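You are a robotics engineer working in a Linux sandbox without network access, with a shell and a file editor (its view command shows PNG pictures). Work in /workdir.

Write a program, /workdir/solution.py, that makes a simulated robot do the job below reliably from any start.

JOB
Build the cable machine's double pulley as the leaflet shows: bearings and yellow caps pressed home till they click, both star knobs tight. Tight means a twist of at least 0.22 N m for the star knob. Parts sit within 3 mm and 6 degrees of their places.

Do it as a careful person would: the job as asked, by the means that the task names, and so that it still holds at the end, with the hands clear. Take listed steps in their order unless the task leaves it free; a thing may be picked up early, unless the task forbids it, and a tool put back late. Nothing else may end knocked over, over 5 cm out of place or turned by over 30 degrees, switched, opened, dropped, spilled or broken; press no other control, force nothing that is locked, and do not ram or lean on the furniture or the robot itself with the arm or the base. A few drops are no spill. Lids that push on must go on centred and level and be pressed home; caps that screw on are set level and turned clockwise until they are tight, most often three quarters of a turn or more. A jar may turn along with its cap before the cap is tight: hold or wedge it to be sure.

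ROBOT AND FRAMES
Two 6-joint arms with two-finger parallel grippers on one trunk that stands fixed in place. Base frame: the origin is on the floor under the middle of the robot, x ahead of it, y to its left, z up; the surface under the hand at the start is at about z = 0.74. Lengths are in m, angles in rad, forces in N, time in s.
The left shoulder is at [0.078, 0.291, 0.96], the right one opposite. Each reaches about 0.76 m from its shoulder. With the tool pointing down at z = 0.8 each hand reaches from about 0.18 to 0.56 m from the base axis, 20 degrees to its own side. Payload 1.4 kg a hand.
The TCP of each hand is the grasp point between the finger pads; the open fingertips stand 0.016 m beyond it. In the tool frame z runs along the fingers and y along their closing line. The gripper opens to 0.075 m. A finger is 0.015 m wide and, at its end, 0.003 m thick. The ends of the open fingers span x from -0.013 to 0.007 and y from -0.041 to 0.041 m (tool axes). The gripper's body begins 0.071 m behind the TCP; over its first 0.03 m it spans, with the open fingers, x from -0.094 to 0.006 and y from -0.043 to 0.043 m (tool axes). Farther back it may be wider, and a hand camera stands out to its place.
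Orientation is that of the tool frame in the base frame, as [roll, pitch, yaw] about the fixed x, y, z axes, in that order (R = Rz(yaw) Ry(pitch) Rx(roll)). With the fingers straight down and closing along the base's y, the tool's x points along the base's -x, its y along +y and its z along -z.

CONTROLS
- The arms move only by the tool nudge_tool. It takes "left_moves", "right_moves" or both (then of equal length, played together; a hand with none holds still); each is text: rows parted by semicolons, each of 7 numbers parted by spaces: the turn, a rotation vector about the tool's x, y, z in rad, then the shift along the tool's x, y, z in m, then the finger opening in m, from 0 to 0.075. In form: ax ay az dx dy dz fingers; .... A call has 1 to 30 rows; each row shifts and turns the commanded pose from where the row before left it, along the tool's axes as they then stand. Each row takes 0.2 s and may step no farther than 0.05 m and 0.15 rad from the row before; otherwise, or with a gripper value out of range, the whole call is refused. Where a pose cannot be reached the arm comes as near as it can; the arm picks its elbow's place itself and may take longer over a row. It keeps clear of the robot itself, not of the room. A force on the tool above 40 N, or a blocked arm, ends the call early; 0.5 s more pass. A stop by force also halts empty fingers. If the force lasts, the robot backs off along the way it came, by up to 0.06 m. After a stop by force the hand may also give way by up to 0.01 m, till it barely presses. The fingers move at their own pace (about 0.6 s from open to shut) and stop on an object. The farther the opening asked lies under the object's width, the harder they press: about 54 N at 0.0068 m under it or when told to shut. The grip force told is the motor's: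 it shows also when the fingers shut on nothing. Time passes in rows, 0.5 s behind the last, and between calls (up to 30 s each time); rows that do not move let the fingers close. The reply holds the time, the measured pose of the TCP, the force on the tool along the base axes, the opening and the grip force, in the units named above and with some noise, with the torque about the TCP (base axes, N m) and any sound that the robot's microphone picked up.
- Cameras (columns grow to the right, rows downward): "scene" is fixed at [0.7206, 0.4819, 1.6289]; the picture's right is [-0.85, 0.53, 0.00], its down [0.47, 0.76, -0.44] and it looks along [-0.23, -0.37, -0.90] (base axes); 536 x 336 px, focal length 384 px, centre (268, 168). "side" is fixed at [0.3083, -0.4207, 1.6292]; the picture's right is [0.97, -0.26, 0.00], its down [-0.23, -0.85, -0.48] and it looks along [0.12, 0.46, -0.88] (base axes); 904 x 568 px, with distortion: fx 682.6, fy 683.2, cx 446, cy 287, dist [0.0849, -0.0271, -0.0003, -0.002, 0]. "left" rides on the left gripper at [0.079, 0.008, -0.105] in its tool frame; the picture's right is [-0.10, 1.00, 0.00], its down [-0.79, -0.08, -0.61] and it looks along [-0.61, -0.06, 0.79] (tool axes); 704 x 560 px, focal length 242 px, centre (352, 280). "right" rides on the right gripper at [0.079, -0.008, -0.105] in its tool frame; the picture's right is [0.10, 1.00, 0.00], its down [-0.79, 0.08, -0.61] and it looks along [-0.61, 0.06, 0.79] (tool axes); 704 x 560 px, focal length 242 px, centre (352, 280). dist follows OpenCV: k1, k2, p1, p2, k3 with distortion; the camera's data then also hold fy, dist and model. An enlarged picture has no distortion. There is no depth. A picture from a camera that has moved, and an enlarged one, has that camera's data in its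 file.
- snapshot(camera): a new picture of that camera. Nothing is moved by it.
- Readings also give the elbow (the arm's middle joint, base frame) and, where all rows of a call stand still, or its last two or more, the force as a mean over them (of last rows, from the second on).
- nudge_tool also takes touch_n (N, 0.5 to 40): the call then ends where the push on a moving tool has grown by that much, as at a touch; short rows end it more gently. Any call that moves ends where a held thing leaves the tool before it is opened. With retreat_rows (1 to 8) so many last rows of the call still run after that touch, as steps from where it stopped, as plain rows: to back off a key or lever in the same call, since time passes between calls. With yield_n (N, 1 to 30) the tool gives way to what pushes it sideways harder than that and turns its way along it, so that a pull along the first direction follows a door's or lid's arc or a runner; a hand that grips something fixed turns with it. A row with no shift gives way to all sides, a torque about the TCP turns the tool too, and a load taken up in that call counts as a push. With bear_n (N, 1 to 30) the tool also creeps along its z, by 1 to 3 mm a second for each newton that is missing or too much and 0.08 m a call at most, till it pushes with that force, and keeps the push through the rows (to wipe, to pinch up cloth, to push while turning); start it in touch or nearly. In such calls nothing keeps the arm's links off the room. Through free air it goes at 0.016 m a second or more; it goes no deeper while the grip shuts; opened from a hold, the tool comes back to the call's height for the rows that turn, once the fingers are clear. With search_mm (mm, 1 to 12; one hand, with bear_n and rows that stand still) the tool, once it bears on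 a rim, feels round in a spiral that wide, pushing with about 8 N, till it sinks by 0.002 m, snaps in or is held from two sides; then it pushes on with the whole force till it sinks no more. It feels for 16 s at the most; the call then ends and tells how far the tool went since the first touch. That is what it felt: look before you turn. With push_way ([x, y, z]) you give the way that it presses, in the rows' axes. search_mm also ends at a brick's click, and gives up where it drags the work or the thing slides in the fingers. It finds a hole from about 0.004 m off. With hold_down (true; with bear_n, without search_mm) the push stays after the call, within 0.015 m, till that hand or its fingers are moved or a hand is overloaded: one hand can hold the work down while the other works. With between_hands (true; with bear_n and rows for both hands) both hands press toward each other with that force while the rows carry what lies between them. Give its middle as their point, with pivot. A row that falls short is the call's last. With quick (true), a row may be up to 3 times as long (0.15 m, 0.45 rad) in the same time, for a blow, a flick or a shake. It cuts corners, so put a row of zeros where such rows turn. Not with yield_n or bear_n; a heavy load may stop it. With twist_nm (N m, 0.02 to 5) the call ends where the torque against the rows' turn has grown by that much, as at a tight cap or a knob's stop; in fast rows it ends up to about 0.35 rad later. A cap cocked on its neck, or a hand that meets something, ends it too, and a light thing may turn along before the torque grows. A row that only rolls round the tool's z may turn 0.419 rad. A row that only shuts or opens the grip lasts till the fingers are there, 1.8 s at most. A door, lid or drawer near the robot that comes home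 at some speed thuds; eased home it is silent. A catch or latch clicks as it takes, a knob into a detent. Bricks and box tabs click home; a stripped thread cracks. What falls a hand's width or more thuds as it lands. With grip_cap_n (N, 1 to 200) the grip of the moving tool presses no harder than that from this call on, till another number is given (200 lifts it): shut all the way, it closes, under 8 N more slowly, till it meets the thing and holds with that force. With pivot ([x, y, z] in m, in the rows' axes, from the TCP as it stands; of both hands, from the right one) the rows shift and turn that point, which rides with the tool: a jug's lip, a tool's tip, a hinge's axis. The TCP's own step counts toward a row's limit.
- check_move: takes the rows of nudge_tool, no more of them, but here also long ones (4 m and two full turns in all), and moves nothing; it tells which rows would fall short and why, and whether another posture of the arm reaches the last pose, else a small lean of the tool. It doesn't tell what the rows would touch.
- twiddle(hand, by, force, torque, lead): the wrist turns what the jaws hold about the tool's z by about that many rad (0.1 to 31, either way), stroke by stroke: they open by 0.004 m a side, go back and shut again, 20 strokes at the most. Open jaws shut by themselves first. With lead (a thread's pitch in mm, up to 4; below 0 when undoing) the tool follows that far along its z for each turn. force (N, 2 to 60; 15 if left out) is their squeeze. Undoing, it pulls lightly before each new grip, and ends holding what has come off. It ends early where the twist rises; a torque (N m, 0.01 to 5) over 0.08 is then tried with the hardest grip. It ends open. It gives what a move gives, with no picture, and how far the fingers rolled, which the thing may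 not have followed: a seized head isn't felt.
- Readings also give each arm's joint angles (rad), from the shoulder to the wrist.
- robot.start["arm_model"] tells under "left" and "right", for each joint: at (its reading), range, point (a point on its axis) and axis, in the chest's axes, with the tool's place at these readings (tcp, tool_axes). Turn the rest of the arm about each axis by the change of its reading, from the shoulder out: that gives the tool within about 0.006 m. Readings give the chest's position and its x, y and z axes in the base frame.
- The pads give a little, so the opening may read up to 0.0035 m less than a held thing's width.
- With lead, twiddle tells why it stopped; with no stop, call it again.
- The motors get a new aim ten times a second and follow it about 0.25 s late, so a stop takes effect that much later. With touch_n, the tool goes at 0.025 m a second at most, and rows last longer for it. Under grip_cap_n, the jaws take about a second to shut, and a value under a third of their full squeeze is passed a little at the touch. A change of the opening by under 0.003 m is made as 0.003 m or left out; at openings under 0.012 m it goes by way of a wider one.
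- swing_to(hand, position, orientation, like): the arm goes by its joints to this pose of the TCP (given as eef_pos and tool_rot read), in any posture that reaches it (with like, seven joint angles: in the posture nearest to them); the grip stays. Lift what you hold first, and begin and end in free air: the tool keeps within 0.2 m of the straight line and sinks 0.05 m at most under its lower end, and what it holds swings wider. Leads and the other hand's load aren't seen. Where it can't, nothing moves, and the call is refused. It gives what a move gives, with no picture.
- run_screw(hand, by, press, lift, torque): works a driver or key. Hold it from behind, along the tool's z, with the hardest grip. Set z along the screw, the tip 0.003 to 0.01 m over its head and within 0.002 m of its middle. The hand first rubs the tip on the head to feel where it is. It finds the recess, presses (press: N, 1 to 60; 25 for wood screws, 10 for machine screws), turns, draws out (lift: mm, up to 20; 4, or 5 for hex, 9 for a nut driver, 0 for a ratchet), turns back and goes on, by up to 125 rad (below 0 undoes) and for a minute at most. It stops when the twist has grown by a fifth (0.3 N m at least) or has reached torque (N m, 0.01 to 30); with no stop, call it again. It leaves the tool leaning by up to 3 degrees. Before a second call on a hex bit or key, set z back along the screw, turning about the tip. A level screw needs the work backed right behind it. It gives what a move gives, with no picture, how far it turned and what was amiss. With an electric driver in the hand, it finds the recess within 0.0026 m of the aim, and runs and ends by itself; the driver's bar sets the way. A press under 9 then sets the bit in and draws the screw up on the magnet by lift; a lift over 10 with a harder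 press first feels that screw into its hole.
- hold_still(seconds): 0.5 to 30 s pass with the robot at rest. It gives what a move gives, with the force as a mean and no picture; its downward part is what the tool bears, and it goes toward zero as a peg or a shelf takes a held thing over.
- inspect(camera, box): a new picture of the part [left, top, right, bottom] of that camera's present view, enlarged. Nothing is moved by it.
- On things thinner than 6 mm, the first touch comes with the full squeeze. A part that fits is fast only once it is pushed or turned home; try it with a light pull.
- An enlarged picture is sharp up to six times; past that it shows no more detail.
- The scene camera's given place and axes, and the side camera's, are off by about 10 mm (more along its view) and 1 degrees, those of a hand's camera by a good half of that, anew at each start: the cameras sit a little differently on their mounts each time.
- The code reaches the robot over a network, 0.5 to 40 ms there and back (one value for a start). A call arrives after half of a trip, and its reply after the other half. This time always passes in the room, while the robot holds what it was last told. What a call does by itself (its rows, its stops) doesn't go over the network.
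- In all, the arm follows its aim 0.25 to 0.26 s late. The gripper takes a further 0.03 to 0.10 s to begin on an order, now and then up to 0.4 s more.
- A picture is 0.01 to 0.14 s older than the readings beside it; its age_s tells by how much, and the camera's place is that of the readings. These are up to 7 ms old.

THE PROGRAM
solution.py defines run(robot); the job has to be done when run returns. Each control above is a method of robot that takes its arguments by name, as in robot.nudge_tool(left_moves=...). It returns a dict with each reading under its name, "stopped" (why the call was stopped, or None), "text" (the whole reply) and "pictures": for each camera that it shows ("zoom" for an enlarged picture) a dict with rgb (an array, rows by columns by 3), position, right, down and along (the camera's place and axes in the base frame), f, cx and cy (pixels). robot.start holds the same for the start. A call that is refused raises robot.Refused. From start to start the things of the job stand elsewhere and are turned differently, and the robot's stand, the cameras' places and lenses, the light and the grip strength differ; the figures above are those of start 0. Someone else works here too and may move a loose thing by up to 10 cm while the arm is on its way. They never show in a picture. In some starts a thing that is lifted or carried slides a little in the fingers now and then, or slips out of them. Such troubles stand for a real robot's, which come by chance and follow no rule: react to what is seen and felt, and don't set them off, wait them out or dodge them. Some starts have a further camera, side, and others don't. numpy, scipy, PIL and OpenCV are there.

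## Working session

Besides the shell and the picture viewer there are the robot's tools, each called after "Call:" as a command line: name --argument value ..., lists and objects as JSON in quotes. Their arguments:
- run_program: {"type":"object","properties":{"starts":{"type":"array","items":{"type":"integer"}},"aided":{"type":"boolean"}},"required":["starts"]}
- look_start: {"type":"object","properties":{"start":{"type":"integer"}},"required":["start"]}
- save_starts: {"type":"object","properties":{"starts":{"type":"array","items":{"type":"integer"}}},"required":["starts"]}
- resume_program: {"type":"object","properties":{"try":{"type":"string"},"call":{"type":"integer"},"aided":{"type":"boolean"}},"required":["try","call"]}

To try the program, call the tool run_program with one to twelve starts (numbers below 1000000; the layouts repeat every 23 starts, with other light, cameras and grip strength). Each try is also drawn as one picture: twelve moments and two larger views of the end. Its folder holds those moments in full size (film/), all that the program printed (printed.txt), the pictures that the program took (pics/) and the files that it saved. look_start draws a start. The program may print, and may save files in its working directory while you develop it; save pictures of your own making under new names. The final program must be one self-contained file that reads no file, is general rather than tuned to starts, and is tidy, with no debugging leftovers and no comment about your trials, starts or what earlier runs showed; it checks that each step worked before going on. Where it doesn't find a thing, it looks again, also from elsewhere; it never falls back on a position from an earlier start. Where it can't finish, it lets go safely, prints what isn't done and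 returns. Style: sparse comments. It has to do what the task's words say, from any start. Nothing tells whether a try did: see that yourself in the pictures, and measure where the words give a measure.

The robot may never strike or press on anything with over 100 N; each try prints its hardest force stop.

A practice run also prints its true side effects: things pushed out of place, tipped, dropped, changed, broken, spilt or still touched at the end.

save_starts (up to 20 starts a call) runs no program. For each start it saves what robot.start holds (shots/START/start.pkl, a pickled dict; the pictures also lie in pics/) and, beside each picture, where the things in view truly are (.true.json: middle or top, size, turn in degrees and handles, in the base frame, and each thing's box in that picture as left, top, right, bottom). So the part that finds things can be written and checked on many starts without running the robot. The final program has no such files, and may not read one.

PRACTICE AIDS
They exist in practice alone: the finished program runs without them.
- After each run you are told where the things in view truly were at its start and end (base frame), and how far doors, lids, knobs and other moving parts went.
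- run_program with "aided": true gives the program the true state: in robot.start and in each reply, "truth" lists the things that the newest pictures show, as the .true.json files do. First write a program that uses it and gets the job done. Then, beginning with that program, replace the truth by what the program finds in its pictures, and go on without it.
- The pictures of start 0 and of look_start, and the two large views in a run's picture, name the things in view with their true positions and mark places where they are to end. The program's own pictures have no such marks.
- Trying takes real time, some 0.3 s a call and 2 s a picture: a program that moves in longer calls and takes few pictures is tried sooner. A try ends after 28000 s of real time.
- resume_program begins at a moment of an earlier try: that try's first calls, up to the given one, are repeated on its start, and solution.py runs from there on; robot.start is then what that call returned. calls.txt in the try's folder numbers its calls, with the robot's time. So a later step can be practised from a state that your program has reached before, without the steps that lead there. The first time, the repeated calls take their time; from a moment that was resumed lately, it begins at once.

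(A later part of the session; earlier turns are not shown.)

```bash
cd /workdir/dev; sed -n 1,520p p5_job.py
```

```text
# ---------------------------------------------------------------- the job

WORK_TILTS = np.radians([20, 16, 24, 27])
FAR_TILTS = np.radians([20, 28, 36, 41, 44, 46, 47.5, 49, 51, 54, 57, 10, 0, -10, -20, -27, -32, -36])
LEANS = [np.zeros(6)] + [0.08 * np.r_[np.cos(a), np.sin(a), 0, 0, 0, 0] for a in np.arange(6) * np.pi / 3]
TIGHT, PITCH, LOBE = 0.38, 1.5 * MM, np.pi / 3


class Job:
    def __init__(self, robot):
        self.robot = robot
        self.calibration = Calibration()
        self.arms = [Arm(robot, side, self.calibration) for side in SIGN]
        self.scene, self.scene_checked = told_pose(robot.start['pictures']['scene']), False
        self.plate, self.last_update = None, {}
        self.table_top = np.zeros((len(Ground.X), len(Ground.Y)), bool)
        self.loose, self.fixtures, self.misses = [], [], []
        # The finished parts and the one that is on its post but not yet home, in the plate's axes.
        self.mounted, self.fresh = [], []
        self.threading, self.clicks = False, 0
        self.setbacks, self.random = Counter(), np.random.default_rng(0)

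    def whim(self):
        """A random cost that makes a step be tried in other ways after it has failed."""
        return self.random.uniform(0, min(1.0, 0.4 * self.setbacks[len(self.mounted)]))

    # ------------------------------------------------------------ moving about

    def stack(self):
        """The axle plate and the parts on it."""
        if not self.plate:
            return []
        return [self.plate] + [Thing(part.kind, self.plate.T @ part.T) for part in self.mounted + self.fresh]

    def covered(self):
        return any(part.kind is COVER for part in self.mounted + self.fresh)

    def obstacles(self, *but):
        return np.vstack([thing.points() for thing in self.stack() + self.loose + self.fixtures if thing not in but])

    def safe_height(self, arm):
        """The height of the fingertips at which they and their load pass over everything."""
        top = max([thing.points()[:, 2].max() for thing in self.stack() + self.loose if thing is not arm.load],
                  default=TABLE + 0.06)
        return top + 0.022 + (arm.load.kind.grip_height + 0.005 * arm.load.kind.weight if arm.load else 0.003)

    @staticmethod
    def raised(arm, T, height):
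        """T lifted till the fingertips are at a height, and drawn in as far as the arm's reach asks."""
        T = shifted(T, UP * max(0.0, height - apply(T, TIP)[2]))
        inward = rz(bearing_from(arm.side, T[:3, 3])) @ [-0.005, 0, 0]
        for k in range(20):
            if arm.solve(shifted(T, k * inward), 0.01) is not None:
                return shifted(T, k * inward)
        return T

    def lift(self, arm):
        height = self.safe_height(arm)
        for allowed, extra in ((0.004, 0.0), (0.008, 0.008)):
            if apply(arm.tool(), TIP)[2] < height - allowed:
                arm.follow(arm.straight(self.raised(arm, arm.tool(), height + extra), 0.01), free=False)

    def travel(self, arm, T, opening=None):
        """Up, across and down to T, with the other arm out of the way."""
        for other in self.arms:
            if other is not arm:
                self.park(other)
        self.cross(arm, T, opening)

    def cross(self, arm, T, opening=None):
        self.lift(arm)
        if not arm.load or not arm.aim_known:
            arm.swing(arm.rest(arm.q))
        height = self.safe_height(arm)
        end = self.raised(arm, T, height)
        a, b = arm.q, arm.need(end)
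        n = int(2 + max(norm(end[:3, 3] - arm.tool()[:3, 3]) / 0.025, np.abs(b - a).max() / 0.09))
        path = []
        for s in np.linspace(0, 1, n + 1)[1:]:
            q = a + (b - a) * (s - 0.6 * np.sin(2 * np.pi * s) / (2 * np.pi))
            via = self.raised(arm, arm.tool(q), height)
            for _ in range(20):
                if s < 1 and deck_room(via) < 0:
                    via = shifted(via, [0.005, 0, 0])
            lifted = arm.solve(via)
            path.append(q if lifted is None else lifted)
        if norm(change(T, end)) > 0.001:
            path += [path[-1]] + arm.straight(T, 0.012, end)
        arm.follow(path, opening)

    @staticmethod
    def lookout(arm, azimuth=0.9):
        """A pose high over the table; as a rule, out to the arm's own side."""
        azimuth *= SIGN[arm.side]
        return pose(facing(azimuth, 0.2), SHOULDER[arm.side] + rz(azimuth) @ [0.3, 0, 0.04])

    def parked(self, arm):
        return norm(arm.tool()[:3, 3] - self.lookout(arm)[:3, 3]) < 0.05

    def nearest_arm(self, thing):
        return min(self.arms, key=lambda arm: norm(thing.T[:3, 3] - SHOULDER[arm.side]) - 0.1 * arm.calibrated)

    def park(self, arm):
        if not self.parked(arm):
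            self.cross(arm, self.lookout(arm))

    # ------------------------------------------------------------ looking

    @staticmethod
    def view(arm, at, zoom):
        view = arm.look(at, zoom)
        if arm.load:
            view.screens.append((arm.tool() @ arm.in_hand, arm.load.kind.solids))
        return view

    def screen(self):
        """The axle plate with its finished parts, as something that hides other things."""
        return self.plate.T, assembly(self.mounted)(UP)[1]

    def see_fingers(self, arm):
        for _ in range(3):
            view = arm.look(apply(arm.tool(), [0, 0, 0.004]), 2.2)
            view.T, view.hand = self.calibration.mount(arm.side), None
            shape = finger_shape(arm.width)
            shifts = np.vstack([squares(0.021, 0.0015) + depth * UP for depth in np.arange(-0.03, 0.031, 0.003)])
            shifts = shifts @ view.T[:3, :3].T
            start = pose(p=shifts[view.search(shape, pose(), shifts, 0.0015).argmax()])
            match = view.fit(shape, start, [0.01] * 3 + [0.006] * 3, [0.004, 0.002, 0.001, 0.0005])
            if match.quality > 0.7:
                return self.calibration.see_fingers(arm.side, view, match)
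            arm.follow(arm.straight(shifted(arm.tool(), [0.02, -0.04 * SIGN[arm.side], 0]), 0.02))
        raise Failed(f'the {arm.side} fingers are not seen')

    def see_plate(self, arm, at=None, zoom=2.2, doubt=0.0):
        """Measures the axle plate as this arm sees it now."""
        view = self.view(arm, apply(self.plate.T, [0, 0, 0.02]) if at is None else at, zoom)
        shape, step = assembly(self.mounted, self.fresh), 0.002 + 0.02 * doubt
        shifts = np.vstack([squares(0.02 + doubt, step) + 0.012 * k * UP for k in range(-int(45 * doubt), int(45 * doubt) + 1)])

        def fit(T, reaches):
            sigma = [0.006 + doubt] * 2 + [0.1] + [0.02] * 2 + [0.004 + 0.2 * doubt]
            return view.fit(shape, T, sigma, reaches, on_table(*T[:2, 3], heading(T)), 0.5 * MM if self.covered() else 0.2 * MM)

        match = fit(self.plate.T, [0.003, 0.0015, 0.0006])
        leans = LEANS if doubt > 0.03 else LEANS[:1]
        for guess in leans + [np.r_[0, 0, 0.05 * k * way, 0, 0, 0] for k in range(1, 7) for way in (-1, 1)]:
            if match.quality < (0.63 if guess[2] else 0.7):
                T = changed(on_table(*self.plate.T[:2, 3], heading(self.plate.T)), guess)
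                T = shifted(T, shifts[view.search(shape, T, shifts, step).argmax()])
                others = [fit(changed(T, lean), [0.008, 0.005, 0.003, 0.0015, 0.0006]) for lean in leans]
                match = max(match, *others, key=Match.merit)
        moved = change(match.T, self.plate.T)
        if norm(moved[3:]) > 0.001:
            match = fit(match.T, [0.001, 0.0006])
        log('plate', arm.side, 'q %.2f n %d' % (match.quality, match.count), f1(change(match.T, self.plate.T)))
        surprise = norm(moved[3:]) > 0.008 + doubt or abs(moved[2]) > 0.05 + doubt
        sure = match.quality > (0.65 if arm.calibrated else 0.57)
        credible = arm.calibrated and match.quality > (0.6 if surprise else 0.38 if self.covered() else 0.45)
        if not (sure or credible) or match.count < 30:
            raise Unseen('the axle plate is not seen')
        self.plate.T = match.T
        moved = change(match.T, self.calibration.plate())
        if norm(moved[3:5]) > 0.004 + doubt or abs(moved[2]) > 0.025 + doubt:
            self.calibration.plate_moved(match.T, 0.03, 0.1)
        if sure and arm.weight < 2 and np.abs(arm.q - self.last_update.get(arm.side, 9)).max() > 0.06:
            self.last_update[arm.side] = arm.q
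            self.calibration.see_plate(arm.side, arm.q, view, match)
            correction = self.calibration.camera(arm.side, arm.q) @ inv(view.T)
            self.plate.T, view.T = correction @ match.T, correction @ view.T
            view.screens, view.hand = [(correction @ T, solids) for T, solids in view.screens], (arm.tool(), arm.width)
        return view

    def calibrate(self, arm):
        """Looks at the axle plate: the first time from several postures, and at the fingers too."""
        doubt, seen, looks = 0.05, 0, 1 if arm.calibrated else 4
        for reach, z, swing, tilt in ((0.3, 0.97, 0, 0.3), (0.42, 0.89, -0.7, 0.25), (0.4, 0.89, 0.7, 0.1), (0.46, 0.87, 0, 0.35),
                                      (0.36, 0.93, 0.35, 0.5), (0.48, 0.92, -0.35, 0.55), (0.33, 0.92, -0.3, 0.1)):
            way = self.plate.T[:3, 3] - SHOULDER[arm.side]
            azimuth, reach = np.arctan2(way[1], way[0]), min(reach, max(0.3, norm(way[:2]) - 0.02))
            beside = norm(way[:2]) - reach
            swing *= np.clip(1.3 - 3 * beside, 0.3, 1)
            x, y, _ = SHOULDER[arm.side] + rz(azimuth) @ [reach, 0, 0]
            T = pose(facing(azimuth + swing, tilt + np.clip(beside - 0.1, 0, 0.3)), (x, y, z))
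            if arm.solve(T, 0.03) is None or deck_room(T) < 0.003:
                continue
            self.travel(arm, T, OPEN)
            if not (arm.calibrated or seen):
                self.see_fingers(arm)
            distance = norm(self.plate.T[:3, 3] - self.calibration.camera(arm.side, arm.q)[:3, 3])
            try:
                self.see_plate(arm, None, np.clip(8 * distance, 1.5, 4), doubt)
            except Unseen:
                continue
            doubt, seen = 0.02, seen + 1
            if seen == looks:
                break
        if seen < looks / 2:
            raise Unseen(f'the {arm.side} camera does not find the axle plate')
        arm.calibrated = True

    def see_thing(self, arm, thing, radius, zoom):
        """Measures a loose part near where it is believed to be."""
        kind = thing.kind
        view = self.view(arm, apply(thing.T, [0, 0, kind.height / 2]), zoom)
        view.screens.append(self.screen())
        step, sigma = 0.002 if kind.radius > 0.02 else 0.001, [0.04] * 2 + RESTING[2:] if kind is COVER else RESTING
        match = locate(view, kind.shape, kind.poses(thing.T), squares(radius, step), step, sigma)
        if match.quality < 0.8:
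            across = squares(0.012, step) @ view.T[:3, :3].T
            match = max(match, locate(view, kind.shape, kind.poses(thing.T), across, step, sigma), key=Match.merit)
        for rise in (-0.007, 0.007, -0.014, 0.014) if kind is COVER else (-0.005, 0.005, -0.01):
            if match.quality < 0.75:
                T = pose(thing.T[:3, :3], view.along_ray(thing.T[:3, 3], thing.T[2, 3] - TABLE + rise))
                other = locate(view, kind.shape, kind.poses(T), squares(radius + abs(rise), step), step, sigma)
                match = max(match, other, key=Match.merit)
        if match.quality < 0.55:
            leaning = view.fit(kind.shape, match.T, [0.2, 0.2] + RESTING[2:], [0.003, 0.0015, 0.0006, 0.0004])
            match = max(match, leaning, key=Match.merit)
        log('thing', kind.name, 'q %.2f n %d' % (match.quality, match.count), f1(change(match.T, thing.T)), f1(match.T[:3, 3]))
        if match.quality < 0.55:
            if not thing.confirmed:
                self.misses.append(thing)
            raise Unseen(f'the {kind.name} is not where it was')
        thing.confirmed = True
        thing.T = match.T if kind in (COVER, KNOB) else match.T @ pose(rz(heading(thing.T) - heading(match.T)))

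    def look_closely(self, thing):
        arm, place = self.nearest_arm(thing), thing.T[:3, 3]
        if not arm.calibrated:
            self.calibrate(arm)
        self.travel(arm, self.raised(arm, gripping(place, bearing_from(arm.side, place), 0.7), TABLE + 0.09), OPEN)
        self.see_thing(arm, thing, 0.03, 1.6 if thing.kind is COVER else 3)

    @staticmethod
    def see_load(arm, doubt=0.0):
        """Measures how the part lies in the fingers, in which it may have slid or pivoted."""
        kind, tool = arm.load.kind, arm.tool()
        if not arm.holds():
            raise Failed(f'the {kind.name} has left the fingers')
        T = tool @ arm.in_hand
        view = arm.look(apply(T, [0, 0, kind.height / 2]), np.clip(0.11 / (kind.radius + 0.3 * kind.height + 0.006), 1.5, 6))
        sigma = [0.03, 0.03, 0.1, 0.003, 0.003, 0.003]
        match = view.fit(kind.shape, T, sigma, [0.002, 0.001, 0.0005, 0.0003])
        pads, shifts = tool @ pose(p=[0, 0, 0.012]), squares(0.008, 0.001)[:, [0, 2, 1]] @ tool[:3, :3].T
        for pivot in (0, 0.15, -0.15, 0.3, -0.3):
            if match.quality < 0.65:
                other = locate(view, kind.shape, kind.poses(pads @ pose(ry(pivot)) @ inv(pads) @ T), shifts, 0.001, sigma)
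                if other.merit() > match.merit() * (1.15 if pivot else 1):
                    match = other
        log('load', kind.name, 'q %.2f n %d' % (match.quality, match.count), f1(change(inv(tool) @ match.T, arm.in_hand)), 'w %.1f' % (arm.width * 1e3))
        if match.quality < 0.5:
            raise Failed(f'the {kind.name} is not seen in the hand')
        # A picture tells little about depth, so the part is taken to move along the line of sight only as it moves across it.
        before, after = (apply(at, [0, 0, kind.height / 2]) for at in (T, match.T))
        sight = (before - view.T[:3, 3]) / norm(before - view.T[:3, 3])
        along = (after - before) @ sight
        allowed = doubt + 2 * max(0.0, norm(after - before - along * sight) - 0.45 * MM)
        arm.in_hand = inv(tool) @ shifted(match.T, sight * (np.clip(along, -allowed, allowed) - along))

    def see_post(self, view, x):
        """The top of a post in the plate's axes."""
        view.screens.append((self.plate.T, self.screen()[1][len(PLATE.solids):]))
        match = view.fit(post_shape(x), self.plate.T, [1e-4] * 3 + [5e-4, 5e-4, 1e-4], [0.001, 0.0005])
        offset = apply(inv(self.plate.T), match.T[:3, 3]) * [1, 1, 0] * (match.quality > 0.6 and match.count > 25)
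        log('post', 'q %.2f n %d' % (match.quality, match.count), f1(offset))
        return offset + [x, 0, AXLE_TOP if x in AXLES else POST_TOP]

    def see_mounted(self, arm, kind, x, seat):
        """How far above its seat the part on a post is, or None where it is not there."""
        expected = self.fresh or self.missing()[kind]
        self.fresh = self.fresh or [Thing(kind, pose(p=(x, 0, seat)))]
        T = self.plate.T @ self.fresh[0].T
        distance = norm(T[:3, 3] - self.calibration.camera(arm.side, arm.q)[:3, 3])
        view = self.see_plate(arm, apply(self.plate.T, [x, 0, 0.035]), 1.5 if kind is COVER else np.clip(13 * distance, 1.5, 2.4))
        view.screens.append(self.screen())
        T = self.plate.T @ pose(self.fresh[0].T[:3, :3], (x, 0, seat))

        def search(highest):
            shifts = np.arange(-0.001, highest, 0.001)[:, None, None] * UP + squares(0.001, 0.001)
            return locate(view, kind.shape, kind.poses(T), shifts.reshape(-1, 3), 0.001, [0.02, 0.02, 0.3, 0.003, 0.003, 0.005])

        match = max(search(AXLE_TOP - seat), search(0.0025), key=lambda match: match.quality)
        place, eye = apply(inv(self.plate.T), [match.T[:3, 3], view.T[:3, 3]]) - [x, 0, seat]
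        ray = (place - eye) / norm(place - eye)
        place -= ray * (place[:2] @ ray[:2]) / (ray[:2] @ ray[:2] + 0.03)
        log('mounted', kind.name, 'q %.2f n %d' % (match.quality, match.count), f1(place), f1(match.T[:3, 2]))
        if match.quality < (0.29 if expected else 0.42) or norm(place[:2]) > 0.0025 or place[2] < -0.003:
            self.fresh = []
            return None
        self.fresh = [Thing(kind, pose(rz(heading(inv(self.plate.T) @ match.T) * (kind is KNOB)), (x, 0, seat + place[2])))]
        return place[2]

    def height_on_post(self, arm, kind, x, seat):
        proud = self.see_mounted(arm, kind, x, seat)
        if proud is None:
            raise Failed(f'the {kind.name} is not on its post')
        return proud

    # ------------------------------------------------------------ finding the parts

    def hand_views(self):
        """The hand cameras' views from high up, the most promising first."""
        middle = np.mean([thing.T[:3, 3] for thing in self.stack()[:1] + self.loose] or [[0.5, 0, TABLE]], axis=0)
        lookouts = [(arm, self.lookout(arm, azimuth)) for arm in self.arms for azimuth in (-0.6, 0.1, 0.8, 1.5)]
        lookouts.sort(key=lambda lookout: norm(apply(lookout[1], [-0.15, 0, 0.2]) - middle))
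        for arm, T in lookouts[:5]:
            if self.plate and not arm.calibrated:
                with suppress(Unseen):
                    self.calibrate(arm)
            self.travel(arm, T, OPEN)
            view = panorama(self.robot, arm.side, self.calibration.camera(arm.side, arm.q), 2)
            view.hand = arm.tool(), arm.width
            yield view

    def find_plate(self, view):
        """Looks closely at each place where the axle plate may be; gives the match that has proved right."""
        known = self.plate
        matches = Ground(view).slabs(assembly(self.mounted, self.fresh), 0, COVER_SEAT if self.covered() else PLATE_TOP,
                                     self.fixtures, heading(known.T) if known else 0)
        if not self.covered():
            matches = [match for match in matches
                       if view.fit(cover_shape, match.T, ROUGH, [0.003, 0.001, 0.0005]).quality < match.quality + 0.08]
        matches.sort(key=lambda match: (norm(match.T[:3, 3] - known.T[:3, 3]) if known else 0) - match.quality)
        for match in matches + ([Match(known.T)] if known else []):
            self.plate = Thing(PLATE, view.level(match.T))
            self.calibration.plate_moved(self.plate.T, 0.03, 0.1)
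            with suppress(Unseen):
                self.calibrate(self.nearest_arm(self.plate))
                return match
        self.plate = known
        return None

    def grounds(self):
        """Finds the axle plate, then yields views of the table; the scene camera's is first once its pose is checked."""
        for arm in self.arms:
            self.park(arm)
        scene = panorama(self.robot, 'scene', self.scene, 3)
        match = self.find_plate(scene)
        if not match and not any(self.find_plate(view) for view in self.hand_views()):
            raise Failed('the axle plate is not found')
        if match and match.quality > 0.55 and not self.scene_checked:
            self.scene = scene.T = self.calibration.plate() @ inv(match.T) @ scene.T
            log('scene', f1(change(self.calibration.plate(), match.T)))
            self.scene_checked = True
            self.table_top |= Ground(View(self.robot.start['pictures']['scene'], self.scene)).top
        if self.scene_checked:
            yield Ground(scene)
        yield from map(Ground, self.hand_views())
        if not self.scene_checked:
            yield Ground(scene)

    def find_cover(self, ground):
        """Finds the cover, which lies on its blocks or, away from them, on the table."""
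        matches = ground.slabs(cover_shape, BLOCKS.height, BLOCKS.height + COVER.height, self.stack())
        if matches:
            T = ground.view.level(max(matches, key=lambda match: match.quality).T, BLOCKS.height)
            propped = all(norm((thing.T - T)[:2, 3]) < 0.045 for thing in self.fixtures if thing.kind is BLOCKS)
            self.loose.append(Thing(COVER, T if propped else ground.view.level(T), propped))
            self.fixtures = self.fixtures or ground.leaflet(self.loose[-1])

    def missing(self):
        """How many parts of each kind are neither on their posts nor found on the table."""
        needed = Counter(kind for kind, _, _ in STEPS[len(self.mounted + self.fresh):])
        return needed - Counter(thing.kind for thing in self.loose)

    def find_small_things(self, ground, least_quality):
        leaflet = [thing for thing in self.fixtures if thing.kind is LEAFLET]
        self.loose += ground.small_things(self.missing(), self.stack() + self.loose + leaflet + self.misses, least_quality)

    def survey(self):
        """Finds the axle plate and the parts that are still to be mounted; faint ones count only where no view is better."""
        earlier, self.loose, grounds = self.loose, [], []
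        for ground in self.grounds():
            grounds.append(ground)
            if self.missing()[COVER]:
                self.find_cover(ground)
            self.find_small_things(ground, 0.51)
            if ground.view.shows(self.plate.T[:3, 3]):
                self.table_top |= ground.top | ground.taken(self.stack() + self.loose, 7)
            log('SURVEY', len(grounds) - 1, {k.name: n for k, n in self.missing().items()})
            if not self.missing():
                break
        else:
            for ground in grounds:
                self.find_small_things(ground, 0.42)
            log('SURVEY faint', {k.name: n for k, n in self.missing().items()})
            self.misses = []
        # A thing that has not moved may have been measured from close by.
        for thing in self.loose:
            for old in earlier:
                if old.kind is thing.kind and norm((old.T - thing.T)[:2, 3]) < min(0.02, 1.5 * thing.kind.radius):
                    thing.T[:2, 3] = old.T[:2, 3]

    # ------------------------------------------------------------ picking up and putting down

    def grasps(self, arm, thing, tilts, for_mounting=False, ignoring=None):
        """Ways to grip a thing, as (cost, grasp), the best first."""
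        kind = thing.kind
        obstacles = self.obstacles(thing, ignoring, *(other for other in self.fixtures if other.kind is BLOCKS and kind is COVER))
        yaws = np.radians(np.arange(0, 360, {KNOB: 60, COVER: 180 if for_mounting else 90}.get(kind, 15)))
        if kind is PLATE:
            obstacles = np.vstack([obstacles, apply(thing.T, kind.points[norm(kind.points[:, :2]) > 0.01])])
        options = [Grasp(arm, thing, yaw, tilt) for tilt in tilts for yaw in yaws]
        costs = [grasp.cost(obstacles, least_bend=0.75 * for_mounting) + grasp.by_holes + self.whim() for grasp in options]
        return [(costs[i], options[i]) for i in np.argsort(costs) if np.isfinite(costs[i])]

    def pick(self, grasp):
        arm, thing, kind = grasp.arm, grasp.thing, grasp.thing.kind
        log('PICK', kind.name, arm.side, 'yaw %.0f tilt %.0f' % (np.degrees(wrap(grasp.yaw + heading(thing.T))), np.degrees(grasp.tilt)), f1(thing.T[:3, 3]))

        def measure(radius, zoom):
            if kind is PLATE:
                self.see_plate(arm)
            else:
                self.see_thing(arm, thing, radius, zoom)

        def well_above():
            return self.raised(arm, grasp.tool(grasp.over + 0.025), TABLE + 0.07)

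        def approach():
            arm.follow(arm.straight(self.raised(arm, grasp.tool(grasp.over), 0)))

        if not arm.calibrated:
            self.calibrate(arm)
        zoom = np.clip(0.075 / (kind.radius + 0.3 * kind.height + 0.006), 1.4, 5)
        self.travel(arm, well_above(), grasp.gape)
        measure(0.03, min(zoom, 3.0))
        for _ in range(3):
            before = thing.T
            approach()
            try:
                measure(0.004, zoom)
            except Unseen:
                # Another part may hide it from the low camera.
                arm.follow(arm.straight(well_above()))
                measure(0.004, zoom)
                approach()
            if norm((thing.T - before)[:3, 3]) < 0.004:
                break
        if grasp.by_holes:
            self.grip_by_holes(grasp)
        else:
            self.straddle(grasp)
            self.grip(grasp)
        if kind is not PLATE:
            self.loose.remove(thing)
        if kind is COVER and not any(other.kind is BLOCKS for other in self.fixtures):
            self.fixtures.append(Thing(BLOCKS, on_table(*thing.T[:2, 3], heading(thing.T))))

    @staticmethod
    def descend(grasp):
        before = grasp.arm.q
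        for extra in (0.002, 0.005):
            if grasp.short() > 1.2 * MM and not grasp.arm.landed(before):
                grasp.arm.dip(grasp.short() + extra * (grasp.height < 1.5 * MM and grasp.tilt >= 0))
                log('short', f1(grasp.short()))

    def straddle(self, grasp):
        """Lowers the open fingers from just over a thing round it."""
        arm = grasp.arm
        arm.trim(self.raised(arm, grasp.tool(grasp.over), 0), TIP, 0, 1.5 * MM * arm.coarseness(), 4 * MM)
        arm.follow(arm.straight(arm.tool(arm.poised(grasp.tool(), 0.004)), 0.006))
        if arm.trim(grasp.tool(), TIP, 0.004, 0.8 * MM * arm.coarseness(), 1.8 * MM):
            self.descend(grasp)

    def grip_by_holes(self, grasp):
        """Grips the cover by its axle holes, which leave the fingertips little room."""
        arm = grasp.arm
        for _ in range(4):
            arm.follow(arm.straight(arm.tool(arm.poised(grasp.tool(), 0.01)), 0.006), free=False)
            for _ in range(3):
                with suppress(Unseen):
                    self.see_thing(arm, grasp.thing, 0.006, 1.4)
                before = arm.q
                arm.trim(grasp.tool(), TIP, 0.008, 0.5 * MM * arm.coarseness() ** 0.5, 1.8 * MM)
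                if abs(arm.q[0] - before[0]) < 0.002 and norm((arm.tool() - arm.tool(before))[:3, 3]) < 0.004:
                    break
            self.descend(grasp)
            if grasp.short() > 1.2 * MM:
                arm.feel(0.008, 0.014)
            with suppress(Failed):
                return self.grip(grasp)
        raise Failed('the fingertips do not find the holes of the cover')

    @staticmethod
    def grip(grasp):
        arm, thing, kind = grasp.arm, grasp.thing, grasp.thing.kind
        log('at', f1(apply(inv(thing.T) @ arm.tool(), TIP)))
        arm.relax()
        arm.set_opening(grasp.width - (0.008 if kind.weight > 2 else 0.006))
        log('grip w %.1f f %.0f' % (arm.width * 1e3, arm.grip))
        if abs(arm.width - grasp.width + 0.001) > 0.0035 or arm.grip < 6:
            arm.set_opening(grasp.gape)
            raise Failed(f'the {kind.name} is not between the fingers')
        arm.load, arm.in_hand, arm.held_width = thing, inv(arm.tool()) @ thing.T, arm.width
        arm.in_hand[1, 3], arm.weight = 0, kind.weight

    @staticmethod
    def let_go(arm, gap=0.012):
        arm.weight = 0.0
        arm.relax()
        arm.set_opening(min(OPEN, arm.width + gap))
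        arm.load = None

    def put_down(self, arm, T):
        """Sets the load on the table at the pose T."""
        thing = arm.load
        log('PUT', thing.kind.name, f1(T[:3, 3]), heading(T))
        goal = T @ inv(arm.in_hand)
        self.travel(arm, shifted(goal, 0.02 * UP))
        arm.follow(arm.straight(shifted(goal, 0.004 * UP), 0.005), free=False)
        arm.dip(apply(arm.tool(), TIP)[2] - apply(goal, TIP)[2] + 0.006)
        T = arm.tool() @ arm.in_hand
        log('down', f1(T[:3, 3]), 'w %.1f' % (arm.width * 1e3))
        thing.T, thing.propped = on_table(*T[:2, 3], heading(T)), False
        self.let_go(arm)
        if thing is not self.plate:
            self.loose.append(thing)
```

```bash
cd /workdir/dev; sed -n 521,980p p5_job.py
```

```text
        self.lift(arm)

    def free_places(self, thing, yaws, room):
        """Poses on the table at which the thing would have room on all sides."""
        others = cKDTree(self.obstacles(thing)[:, :2])
        outline = np.unique(thing.kind.points * [1, 1, 0], axis=0)[::3]
        top = cv2.morphologyEx(np.uint8(self.table_top), cv2.MORPH_CLOSE, np.ones((7, 7), np.uint8))
        inland = cv2.distanceTransform(top, cv2.DIST_L2, 5) * Ground.CELL
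        for x in np.arange(-0.01, 0.62, 0.025):
            for y in np.arange(-0.8, 0.81, 0.025):
                for yaw in yaws if off_deck(np.array([x, y])) > 0.06 else ():
                    P = apply(on_table(x, y, yaw), outline)
                    if inland[Ground.cell(P)].min() > 0.025 and others.query(P[:, :2])[0].min() > room:
                        yield on_table(x, y, yaw)

    def carry(self, thing, grasps, places):
        """Moves a thing by one of the grasps to one of the places, given as (effort, pose), the least first; gives the arm."""
        obstacles, best, way = self.obstacles(thing), np.inf, None
        turns = (0, np.pi) if thing.kind in (PLATE, COVER) else np.radians(np.arange(0, 360, 20))
        for effort, T in places:
            hopeful = [(effort + cost, grasp) for cost, grasp in grasps if effort + cost + 0.6 < best]
            if not hopeful:
                break
            for (cost, grasp), yaw in product(hopeful, turns):
                total = cost + grasp.landing().cost(obstacles, T @ pose(rz(yaw)))
                if total < best:
                    best, way = total, (grasp, T @ pose(rz(yaw)))
        if way is None:
            raise Failed(f'there is no way to move the {thing.kind.name}')
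        grasp, T = way
        self.pick(grasp)
        self.put_down(grasp.arm, grasp.landing().tool(0, T) @ inv(grasp.tool(0, T)) @ T)
        return grasp.arm

    def bring(self, thing, workers, away_from=None):
        """Puts a thing down where one of the workers can take it well, or else clears away the part that bars it."""
        if min(norm((thing.T[:3, 3] - at)[:2]) for at in SHOULDER.values()) > 0.62:
            self.look_closely(thing)
        grasps = sum((self.grasps(arm, thing, FAR_TILTS)[:6] for arm in self.arms), [])
        for other in () if grasps or away_from else self.loose:
            beside = 0 < norm((other.T - thing.T)[:2, 3]) < 0.2
            if beside and any(self.grasps(arm, thing, FAR_TILTS, ignoring=other) for arm in self.arms):
                return self.bring(other, workers, thing)
        is_cover = thing.kind is COVER
        obstacles = self.obstacles(thing)

        def effort(T):
            stretch = min(abs(norm((T[:3, 3] - SHOULDER[arm.side])[:2]) - 0.43) for arm in workers)
            return 10 * stretch + 3 * norm(T[:3, 3] - thing.T[:3, 3])

        def handy(T):
            if away_from and norm((T - away_from.T)[:2, 3]) < 0.18 + thing.kind.radius:
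                return False
            return any(Grasp(arm, thing, yaw, WORK_TILTS[0]).cost(obstacles, T) < 0.8 for arm in workers
                       for yaw in ((0, np.pi) if is_cover else [bearing_from(arm.side, T[:3, 3])]))

        places = sorted(self.free_places(thing, np.radians(np.arange(0, 180, 22.5)) if is_cover else [0], 0.03), key=effort)
        return self.carry(thing, grasps, ((effort(T), T) for T in places if handy(T)))

    def set_aside(self, arm):
        """Puts the load down on a free place nearby."""
        self.lift(arm)
        held, obstacles = arm.tool() @ arm.in_hand, self.obstacles(arm.load)
        places = self.free_places(arm.load, heading(held) + np.radians([0, -30, 30, -60, 60]), 0.03)
        for T in sorted(places, key=lambda T: norm(change(T, held) * [0, 0, 0.1, 1, 1, 0])):
            goal = T @ inv(arm.in_hand)
            reached = all(arm.solve(shifted(goal, h * UP), 0.1) is not None for h in (0, 0.1))
            if reached and clearance(goal, arm.width + 0.012, obstacles) > 0.012:
                return self.put_down(arm, T)
        raise Failed(f'there is no place for the {arm.load.kind.name}')

    def free_hands(self):
        """Lets go of whatever is held, safely, and lifts the hands clear."""
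        for arm in self.arms:
            if arm.load and not arm.holds():
                arm.load, arm.weight = None, 0.0
            if arm.load and self.fresh:
                self.let_go(arm)
            elif arm.load:
                self.set_aside(arm)
            self.lift(arm)

    # ------------------------------------------------------------ the work place

    @staticmethod
    def serves(arm, T):
        """Whether an arm can work on all posts of the plate at T."""
        def fits(x, yaw, height):
            tool = gripping(apply(T, [x, 0, height]), heading(T) + yaw, WORK_TILTS[0])
            return arm.solve(tool, 0.15) is not None and deck_room(tool) > 0.008
        return any(all(fits(x, yaw, height) for x in POSTS[::2] for height in (0.1, 0.005)) for yaw in (0, np.pi))

    def set_up(self):
        """Stands the axle plate where the arms can best work on it."""
        if self.mounted or self.threading or all(self.serves(arm, self.plate.T) for arm in self.arms):
            return
        reach = {arm: [norm((thing.T[:3, 3] - SHOULDER[arm.side])[:2]) < 0.56 for thing in self.loose] for arm in self.arms}

        def effort(T):
            workers = [arm for arm in self.arms if norm((T[:3, 3] - SHOULDER[arm.side])[:2]) < 0.53 and self.serves(arm, T)]
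            if not workers:
                return np.inf
            far = np.sum(~np.any([reach[arm] for arm in workers], axis=0))
            stretch = max(abs(norm((T[:3, 3] - SHOULDER[arm.side])[:2]) - 0.38) for arm in workers)
            return far + 10 * stretch + 2 * norm(T[:3, 3] - self.plate.T[:3, 3]) + 20 * max(0.0, 0.13 - off_deck(T[:3, 3]))

        places = [(effort(T), T) for T in self.free_places(self.plate, np.radians(np.arange(0, 180, 15)), 0.022)]
        log('stations', len(places), sorted(round(e, 2) for e, _ in places)[:5], 'now', effort(self.plate.T))
        places = sorted((place for place in places if place[0] < effort(self.plate.T) - 1), key=lambda place: place[0])
        if places:
            grasps = sum((self.grasps(arm, self.plate, FAR_TILTS)[:12] for arm in self.arms), [])
            self.see_plate(self.carry(self.plate, grasps, places), doubt=0.02)

    # ------------------------------------------------------------ mounting

    def post_yaw(self, arm, kind, x, seat, tilt):
        """The best heading of the hand at a post, from the plate's long axis, as (cost, yaw)."""
        heights = seat + kind.grip_height, AXLE_TOP + kind.grip_height + 0.02
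        openings = kind.width, min(OPEN, kind.width + 0.012)
        obstacles, options = self.obstacles(), [(np.inf, 0)]
        local = apply(inv(self.plate.T), obstacles) - [x, 0, 0]
        beside = norm(local[:, :2]) > (kind.radius + 0.001 if self.fresh else 0.006)
        obstacles = obstacles[beside & (local[:, 2] > heights[0] + (0.01 if kind is BEARING else 0.002))]
        for swing in (0,) if kind is COVER else np.radians([0, -8, 8, -16, 16, -25, 25, -40, 40, -55, 55, -70, 70, 90]):
            for yaw in (swing, swing + np.pi):
                poses = [gripping(apply(self.plate.T, [x, 0, h]), heading(self.plate.T) + yaw, tilt) for h in heights]
                joints = [arm.solve(T, 0.08) for T in poses]
                if all(q is not None for q in joints):
                    room = min(clearance(T, opening, obstacles) for T in poses for opening in openings)
                    if room > 0.002:
                        cost = 0.3 * abs(joints[0][5]) + 0.5 * abs(swing) + (abs(swing) > 0.5) + 100 * max(0.0, 0.012 - room)
                        options.append((cost + 0.7 * strain(joints[1]) + 0.5 * self.whim(), yaw))
        return min(options)

    def fetch(self, kind, x, seat):
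        """Picks up a part of this kind with an arm that can mount it."""
        for _ in range(4):
            at_post = {(arm, tilt): self.post_yaw(arm, kind, x, seat, tilt)[0] for arm in self.arms for tilt in WORK_TILTS}
            workers = [arm for arm in self.arms if at_post[arm, WORK_TILTS[0]] < np.inf]
            things = [thing for thing in self.loose if thing.kind is kind]
            if not workers or not things:
                break
            options = [(cost + at_post[arm, grasp.tilt] + 0.1 * self.parked(arm), grasp) for arm in workers
                       for thing in things for cost, grasp in self.grasps(arm, thing, WORK_TILTS, True)]
            cost, grasp = min(options, key=lambda option: option[0], default=(np.inf, None))
            if cost < np.inf:
                self.pick(grasp)
                return grasp.arm
            self.bring(min(things, key=lambda thing: norm(thing.T[:3, 3] - self.plate.T[:3, 3])), workers)
        raise Failed(f'no {kind.name} can be fetched')

    def over_post(self, arm, place, yaw):
        """The tool pose that holds the load upright with its underside at a place on the plate."""
        R = facing(heading(self.plate.T) + yaw, np.arcsin(-arm.in_hand[0, 2]))
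        R = turn(np.cross(R @ arm.in_hand[:3, 2], self.plate.T[:3, 2])) @ R
        if arm.load.kind is COVER:
            R = rz(wrap(heading(self.plate.T) - heading(R @ arm.in_hand[:3, :3]), np.pi)) @ R
        return pose(R, apply(self.plate.T, place) - R @ arm.in_hand[:3, 3])

    def base(self, arm):
        """The load's underside in the plate's axes."""
        return apply(inv(self.plate.T) @ arm.tool(), arm.in_hand[:3, 3])

    def way_in(self, arm, top, yaw):
        """The cover hides the posts, so it comes in from beside them: from the side where the arm has more room."""
        def room(aside):
            T = self.over_post(arm, top + aside + 0.025 * UP, yaw)
            q = arm.solve(T, 0.02)
            return -1 if q is None else min(deck_room(shifted(T, -0.02 * UP)), 0.04 * (q[2] - 0.5))

        return max(np.array([[0, 0.055, 0], [0, -0.055, 0]]), key=room)

    def align(self, arm, top, offset, yaw, aside):
        """Poises the load just over the top of a post."""
        is_cover, gap, point = arm.load.kind is COVER, 2.5 * MM, arm.in_hand[:3, 3]
        if is_cover:
            arm.follow(arm.straight(self.over_post(arm, top + aside + 0.012 * UP, yaw), 0.01))
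            arm.follow(arm.straight(self.over_post(arm, top + 0.8 * aside + 0.008 * UP, yaw), 0.005))
            self.see_plate(arm, None, 1.4)
            arm.follow(arm.straight(self.over_post(arm, top + 0.007 * UP, yaw), 0.01))
        arm.follow(arm.straight(arm.tool(arm.poised(self.over_post(arm, top + offset, yaw), gap + 0.001)), 0.008))
        for _ in range(3):
            if not is_cover:
                self.see_plate(arm, apply(self.plate.T, top - 0.015 * UP))
            before = apply(arm.tool(), point)
            arm.trim(self.over_post(arm, top + offset, yaw), point, gap, 0.4 * MM, 1.5 * MM, 0.006 if is_cover else 1)
            if is_cover or norm(apply(arm.tool(), point) - before) < 0.002:
                break
        log('aligned', f1(offset), f1(arm.miss(self.over_post(arm, top + offset, yaw), point, gap)[0]), f1(self.base(arm) - top))

    def enter(self, arm, top):
        """Lowers the poised load and feels for the post; tells whether it has gone on."""
        arm.dip(self.base(arm)[2] - top[2] + 0.0045)
        log('dipped', f1(self.base(arm) - top))
        for sway in (0.006, 0.016, 0.028):
            if self.base(arm)[2] > top[2] - 0.0035 and norm((self.base(arm) - top)[:2]) < 0.004:
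                arm.feel(0.005, sway, 0.03 * (arm.load.kind is COVER))
                log('felt', f1(self.base(arm) - top), arm.wrench[3:])
        return self.base(arm)[2] < top[2] - 0.0035 and norm((self.base(arm) - top)[:2]) < 0.0055

    def thread(self, arm, x, seat):
        """Lowers the load over the post at x; gives the hand's heading."""
        kind = arm.load.kind
        self.lift(arm)
        self.see_load(arm, 0.7 * MM)
        cost, yaw = self.post_yaw(arm, kind, x, seat, np.arcsin(-arm.in_hand[0, 2]))
        log('THREAD', kind.name, x, 'cost %.2f yaw %.0f' % (cost, np.degrees(yaw)), f1(arm.in_hand[:3, 3]), f1(arm.in_hand[:3, 2]))
        if cost == np.inf:
            raise Failed(f'the {kind.name} lies badly in the fingers')
        top = np.array([x, 0, AXLE_TOP if x in AXLES or kind is COVER else POST_TOP])
        aside = self.way_in(arm, top, yaw) if kind is COVER else 0
        self.threading = True
        self.travel(arm, self.over_post(arm, top + aside + 0.025 * UP, yaw))
        view = self.see_plate(arm, apply(self.plate.T, top - 0.02 * UP), 1.6 if kind is COVER else 2.2)
        self.see_load(arm)
        if kind is not COVER:
            top = self.see_post(view, x)
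        way = 0
        for probe in ((0, 0), (1.5, 0), (0, 0), (-1.5, 0), (0, 1.8), (0, -1.8), (3, 0)):
            self.align(arm, top, rz(yaw) @ [way * probe[0], probe[1], -0.4] * MM, yaw, aside)
            if self.enter(arm, top):
                break
            # A part that seems to be stopped above the post is farther from the camera than it looks.
            high = self.base(arm)[2] - top[2]
            way = way or (-1 if high > 0 else 1)
            log('blocked', f1(self.base(arm) - top))
            arm.follow(arm.straight(shifted(arm.tool(), (0.008 + max(0.0, -high)) * UP), 0.004), free=False)
            self.see_load(arm)
        else:
            raise Failed(f'the {kind.name} does not go on its post')
        self.fresh = [Thing(kind, pose(p=(x, 0, seat)))]
        self.sink(arm, top, seat, yaw)
        return yaw

    def sink(self, arm, top, seat, yaw):
        """Slides the load down its post as far as it goes freely, and leaves it there."""
        kind = arm.load.kind
        while True:
            height = self.base(arm)[2]
            goal = max(seat - 0.002, height - (0.007 if kind in (KNOB, CAP) or height > top[2] - 0.008 else 0.02))
            arm.follow(arm.straight(self.over_post(arm, [*top[:2], goal], yaw), 0.005), free=False)
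            log('sunk', f1(self.base(arm) - [*top[:2], seat]), arm.wrench[3:])
            if kind not in (KNOB, CAP) and seat + 0.005 < self.base(arm)[2] > height - 0.002:
                arm.feel(0.005, 0.016, 0.04 * (kind is COVER))
                log('felt', f1(self.base(arm) - [*top[:2], seat]), arm.wrench[3:])
            if self.base(arm)[2] < seat + 0.0015 or self.base(arm)[2] > height - 0.002:
                break
        self.calibration.plate_moved(self.plate.T, 0.002, 0.02)
        self.let_go(arm)
        self.lift(arm)

    def hover(self, kind, x, seat):
        """Brings an empty hand over a post; gives the arm and its heading."""
        options = [(*self.post_yaw(arm, kind, x, seat, WORK_TILTS[0]), arm) for arm in self.arms]
        cost, yaw, arm = min(options, key=lambda option: option[0] + 0.3 * self.parked(option[2]))
        if cost == np.inf:
            raise Failed(f'no arm reaches the post of the {kind.name}')
        if not arm.calibrated:
            self.calibrate(arm)
        over = gripping(apply(self.plate.T, [x, 0, 0.09]), heading(self.plate.T) + yaw, WORK_TILTS[0])
        self.travel(arm, over, min(OPEN, kind.width + 0.012))
        return arm, yaw

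    def push_down(self, arm, x, seat, yaw):
        """Takes hold of a part that is stuck on its post and works it down."""
        part = self.stack()[-1]
        grasp = Grasp(arm, part, yaw, WORK_TILTS[0])
        arm.follow(arm.straight(grasp.tool(grasp.over)), grasp.gape)
        self.straddle(grasp)
        self.grip(grasp)
        self.sink(arm, np.array([x, 0, AXLE_TOP]), seat, yaw)

    def clicked(self):
        return sum(arm.clicks for arm in self.arms) > self.clicks

    def press(self, arm, x, yaw):
        """Presses the part on a post down with the fingertips till it clicks."""
        part = self.fresh[0]
        top = part.T[2, 3] + part.kind.height

        def at(height):
            return gripping(apply(self.plate.T, [x, 0, height]), heading(self.plate.T) + yaw, WORK_TILTS[0], 0)

        arm.follow(arm.straight(at(max(top + 0.01, AXLE_TOP + 0.005))), 0.019 if part.kind is BEARING else 0.0)
        self.see_plate(arm, apply(self.plate.T, [x, 0, 0.04]))
        if part.kind is BEARING:
            arm.trim(at(AXLE_TOP + 0.005), TIP, 0, 1.5 * MM, 4 * MM)
        arm.follow(arm.straight(arm.tool(arm.poised(at(top), 0.004)), 0.008))
        arm.trim(at(top), TIP, 0.004, 0.7 * MM, 2 * MM)
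        arm.dip(apply(arm.tool(), TIP)[2] - apply(at(top), TIP)[2] + 0.002)
        try:
            for force in (8, 15, 21, 26, 30, 33):
                arm.bear(force)
                log('press', force, f1(apply(inv(self.plate.T) @ arm.tool(), TIP) - [x, 0, top]), arm.wrench[3:], self.clicked())
                if self.clicked():
                    break
        except Stopped:
            pass
        arm.relax()
        self.lift(arm)

    # ------------------------------------------------------------ tightening the knobs

    def best_stroke(self, x):
        """The arm and tilt with the widest range of headings round the axle at x, and that range."""
        place = apply(self.plate.T, [x, 0, 0.044 + KNOB.grip_height])
        obstacles = self.obstacles()
        obstacles = obstacles[(obstacles[:, 2] > TABLE + 0.06) & (norm(obstacles[:, :2] - place[:2]) > 0.03)]
        options = []
        for arm in self.arms:
            for tilt in np.radians([6, 12, 20, 27]):
                stroke, handicap = [], 0.4 * self.parked(arm) + self.whim()
                for yaw in bearing_from(arm.side, place) + np.radians(np.arange(-120, 121, 5)):
                    poses = [gripping(place + h * UP, yaw, tilt) for h in (0, 0.04)]
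                    q = arm.solve(poses[0])
                    free = all(arm.solve(T, 0.1) is not None and clearance(T, 0.056, obstacles) > 0.005 for T in poses)
                    if free and q[2] > 0.8:
                        stroke.append((yaw, strain(q)))
                        worth = min(yaw - stroke[0][0], 3.3) - 2 * np.mean(stroke, axis=0)[1] - 0.1 * abs(q[5])
                        options.append((worth - handicap, arm, tilt, stroke[0][0], yaw))
                    else:
                        stroke = []
        _, arm, tilt, low, high = max(options, key=lambda option: option[0], default=(0, None, 0, 0, 0))
        if high - low < LOBE + 0.1:
            raise Failed('no arm can turn the star knob')
        return arm, tilt, low, high

    @staticmethod
    def twist(arm, axle, angle, force):
        """Turns the knob in the hand clockwise while bearing on it, and steers it back to where its axle stood."""
        T = arm.tool()
        knob = pose(p=apply(T, arm.in_hand[:3, 3]))
        back = np.clip((axle - knob[:3, 3]) * [1, 1, 0], -0.008, 0.008)
        path = [arm.need(shifted(knob, s * back) @ pose(rz(-s * angle)) @ inv(knob) @ T)
                for s in np.linspace(0, 1, 3 + int(angle / 0.085))[1:]]
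        aims = [aim + arm.effort(q, -force * UP) for aim, q in zip(arm.leading(path)[0], path)]
        arm.play(aims + [aims[-1]] * 2)
        turned = -change(arm.tool(), T)[2]
        if turned < angle - 0.08 and arm.wrench[2] < 0.6:
            # The robot has held the command back, which the reply does not tell.
            arm.aim, arm.aim_known = arm.aim + arm.q - path[-1], False
        return turned

    def screw(self, x, seat):
        """Turns the knob on the axle at x down, stroke by stroke, till it is tight."""
        arm, tilt, low, high = self.best_stroke(x)
        log('SCREW', arm.side, np.degrees([tilt, low, high]))
        if not arm.calibrated:
            self.calibrate(arm)
        twist, snug, firm, now, axle = 0.0, 0.0, 0.0, None, None

        def tight():
            return twist >= TIGHT or firm > 0.25

        for _ in range(70):
            knob = self.stack()[-1]
            start = high - (high - heading(knob.T)) % LOBE
            grasp = Grasp(arm, knob, start - heading(knob.T), tilt)
            if now is None:
                self.travel(arm, grasp.tool(grasp.over + 0.005), 0.056)
            else:
                arm.follow([arm.need(gripping(knob.T[:3, 3] + UP * (grasp.height + MM), yaw, tilt))
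                            for yaw in np.linspace(now, start, 3 + int(abs(start - now) / 0.12))[1:]])
            proud = self.height_on_post(arm, KNOB, x, seat)
            knob.T = self.stack()[-1].T
            grasp.yaw = start - heading(knob.T) - wrap(start - heading(knob.T), LOBE)
            if now is None:
                axle = knob.T[:3, 3]
                self.straddle(grasp)
            else:
                arm.trim(grasp.tool(MM), TIP, 0, 0.8 * MM, 2 * MM)
                if grasp.short() > 3.2 * MM:
                    arm.dip(grasp.short() - MM)
            self.grip(grasp)
            now = start
            while now > low + 0.05 and arm.aim_known and not tight() and snug < 1.3:
                angle, force = (0.11, 20) if twist > 0.1 else (0.2, 12) if proud < 1.5 * MM else (0.6, 4)
                angle = min(angle, now - low)
                turned = self.twist(arm, axle, angle, force)
                now, proud = now - turned, proud - PITCH * turned / (2 * np.pi)
                arm.torques.append(arm.wrench[2])
                twist = arm.wrench[2] - min(0.16, np.median(arm.torques))
                snug, firm = (snug + turned) * (twist > 0.1), firm + turned * (twist > 0.8 * TIGHT)
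                log('  twist %.3f of %.3f: %.2f' % (turned, angle, twist), arm.wrench, f1(self.base(arm) - [x, 0, seat]))
            self.let_go(arm, 0.018)
            left = arm.tool() @ arm.in_hand
            self.plate.T = shifted(self.plate.T, (left[:3, 3] - apply(self.plate.T, [x, 0, 0])) * [1, 1, 0])
            self.calibration.plate_moved(self.plate.T, 0.003, 0.03)
            self.fresh = [Thing(KNOB, pose(rz(heading(left) - heading(self.plate.T)), (x, 0, seat + max(0.0, proud))))]
            if tight() or snug >= 1.3:
                break
            if not arm.aim_known:
                low, now = min(now + 0.1, high - LOBE - 0.1), None
        self.lift(arm)
        if not tight() or self.height_on_post(arm, KNOB, x, seat) > 1.5 * MM:
            raise Failed('the star knob is not tight')

    # ------------------------------------------------------------ the steps

    def mount(self, kind, x, seat):
        """Does one step of the leaflet, or the rest of it."""
        proud = None
        if self.threading:
            arm, yaw = self.hover(kind, x, seat)
            proud = self.see_mounted(arm, kind, x, seat)
            if proud is None and self.missing()[kind]:
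                raise Failed(f'the {kind.name} is neither on its post nor on the table')
        if proud is None:
            self.threading = False
            arm = self.fetch(kind, x, seat)
            yaw = self.thread(arm, x, seat)
            proud = self.height_on_post(arm, kind, x, seat)
        if kind is KNOB:
            self.screw(x, seat)
        elif kind in (BEARING, CAP):
            for _ in range(2):
                if not self.clicked():
                    self.press(arm, x, yaw)
                    proud = self.height_on_post(arm, kind, x, seat)
            if proud > (2.5 * MM if self.clicked() else 0.5 * MM):
                self.clicks = sum(arm.clicks for arm in self.arms)
                raise Failed(f'the {kind.name} has not clicked home')
        elif proud > 3 * MM:
            self.push_down(arm, x, seat, yaw)
            if self.height_on_post(arm, kind, x, seat) > 3 * MM:
                raise Failed(f'the {kind.name} is stuck on its post')
        self.mounted.append(Thing(kind, pose(self.fresh[0].T[:3, :3], (x, 0, seat))))
        self.fresh, self.threading, self.clicks = [], False, sum(arm.clicks for arm in self.arms)

    def build(self):
        self.free_hands()
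        self.survey()
        self.set_up()
        for step in STEPS[len(self.mounted):]:
            checkpoint(self)
            self.mount(*step)

    def finish(self):
        self.free_hands()
        for arm in self.arms:
            self.park(arm)


def work(job, robot):
    while len(job.mounted) < len(STEPS) and job.setbacks[len(job.mounted)] < 8:
        try:
            job.build()
        except (Failed, robot.Refused) as reason:
            log('FAILED', reason, [f.name for f in traceback.extract_tb(reason.__traceback__)][2:])
            job.setbacks[len(job.mounted)] += 1
    try:
        job.finish()
    except (Failed, robot.Refused) as reason:
        print('The hands are not parked:', reason)
    left = Counter(kind.name for kind, _, _ in STEPS[len(job.mounted):])
    print('Not mounted: ' + ', '.join(f'{n} x {name}' for name, n in left.items()) if left else 'The double pulley is built.')
```

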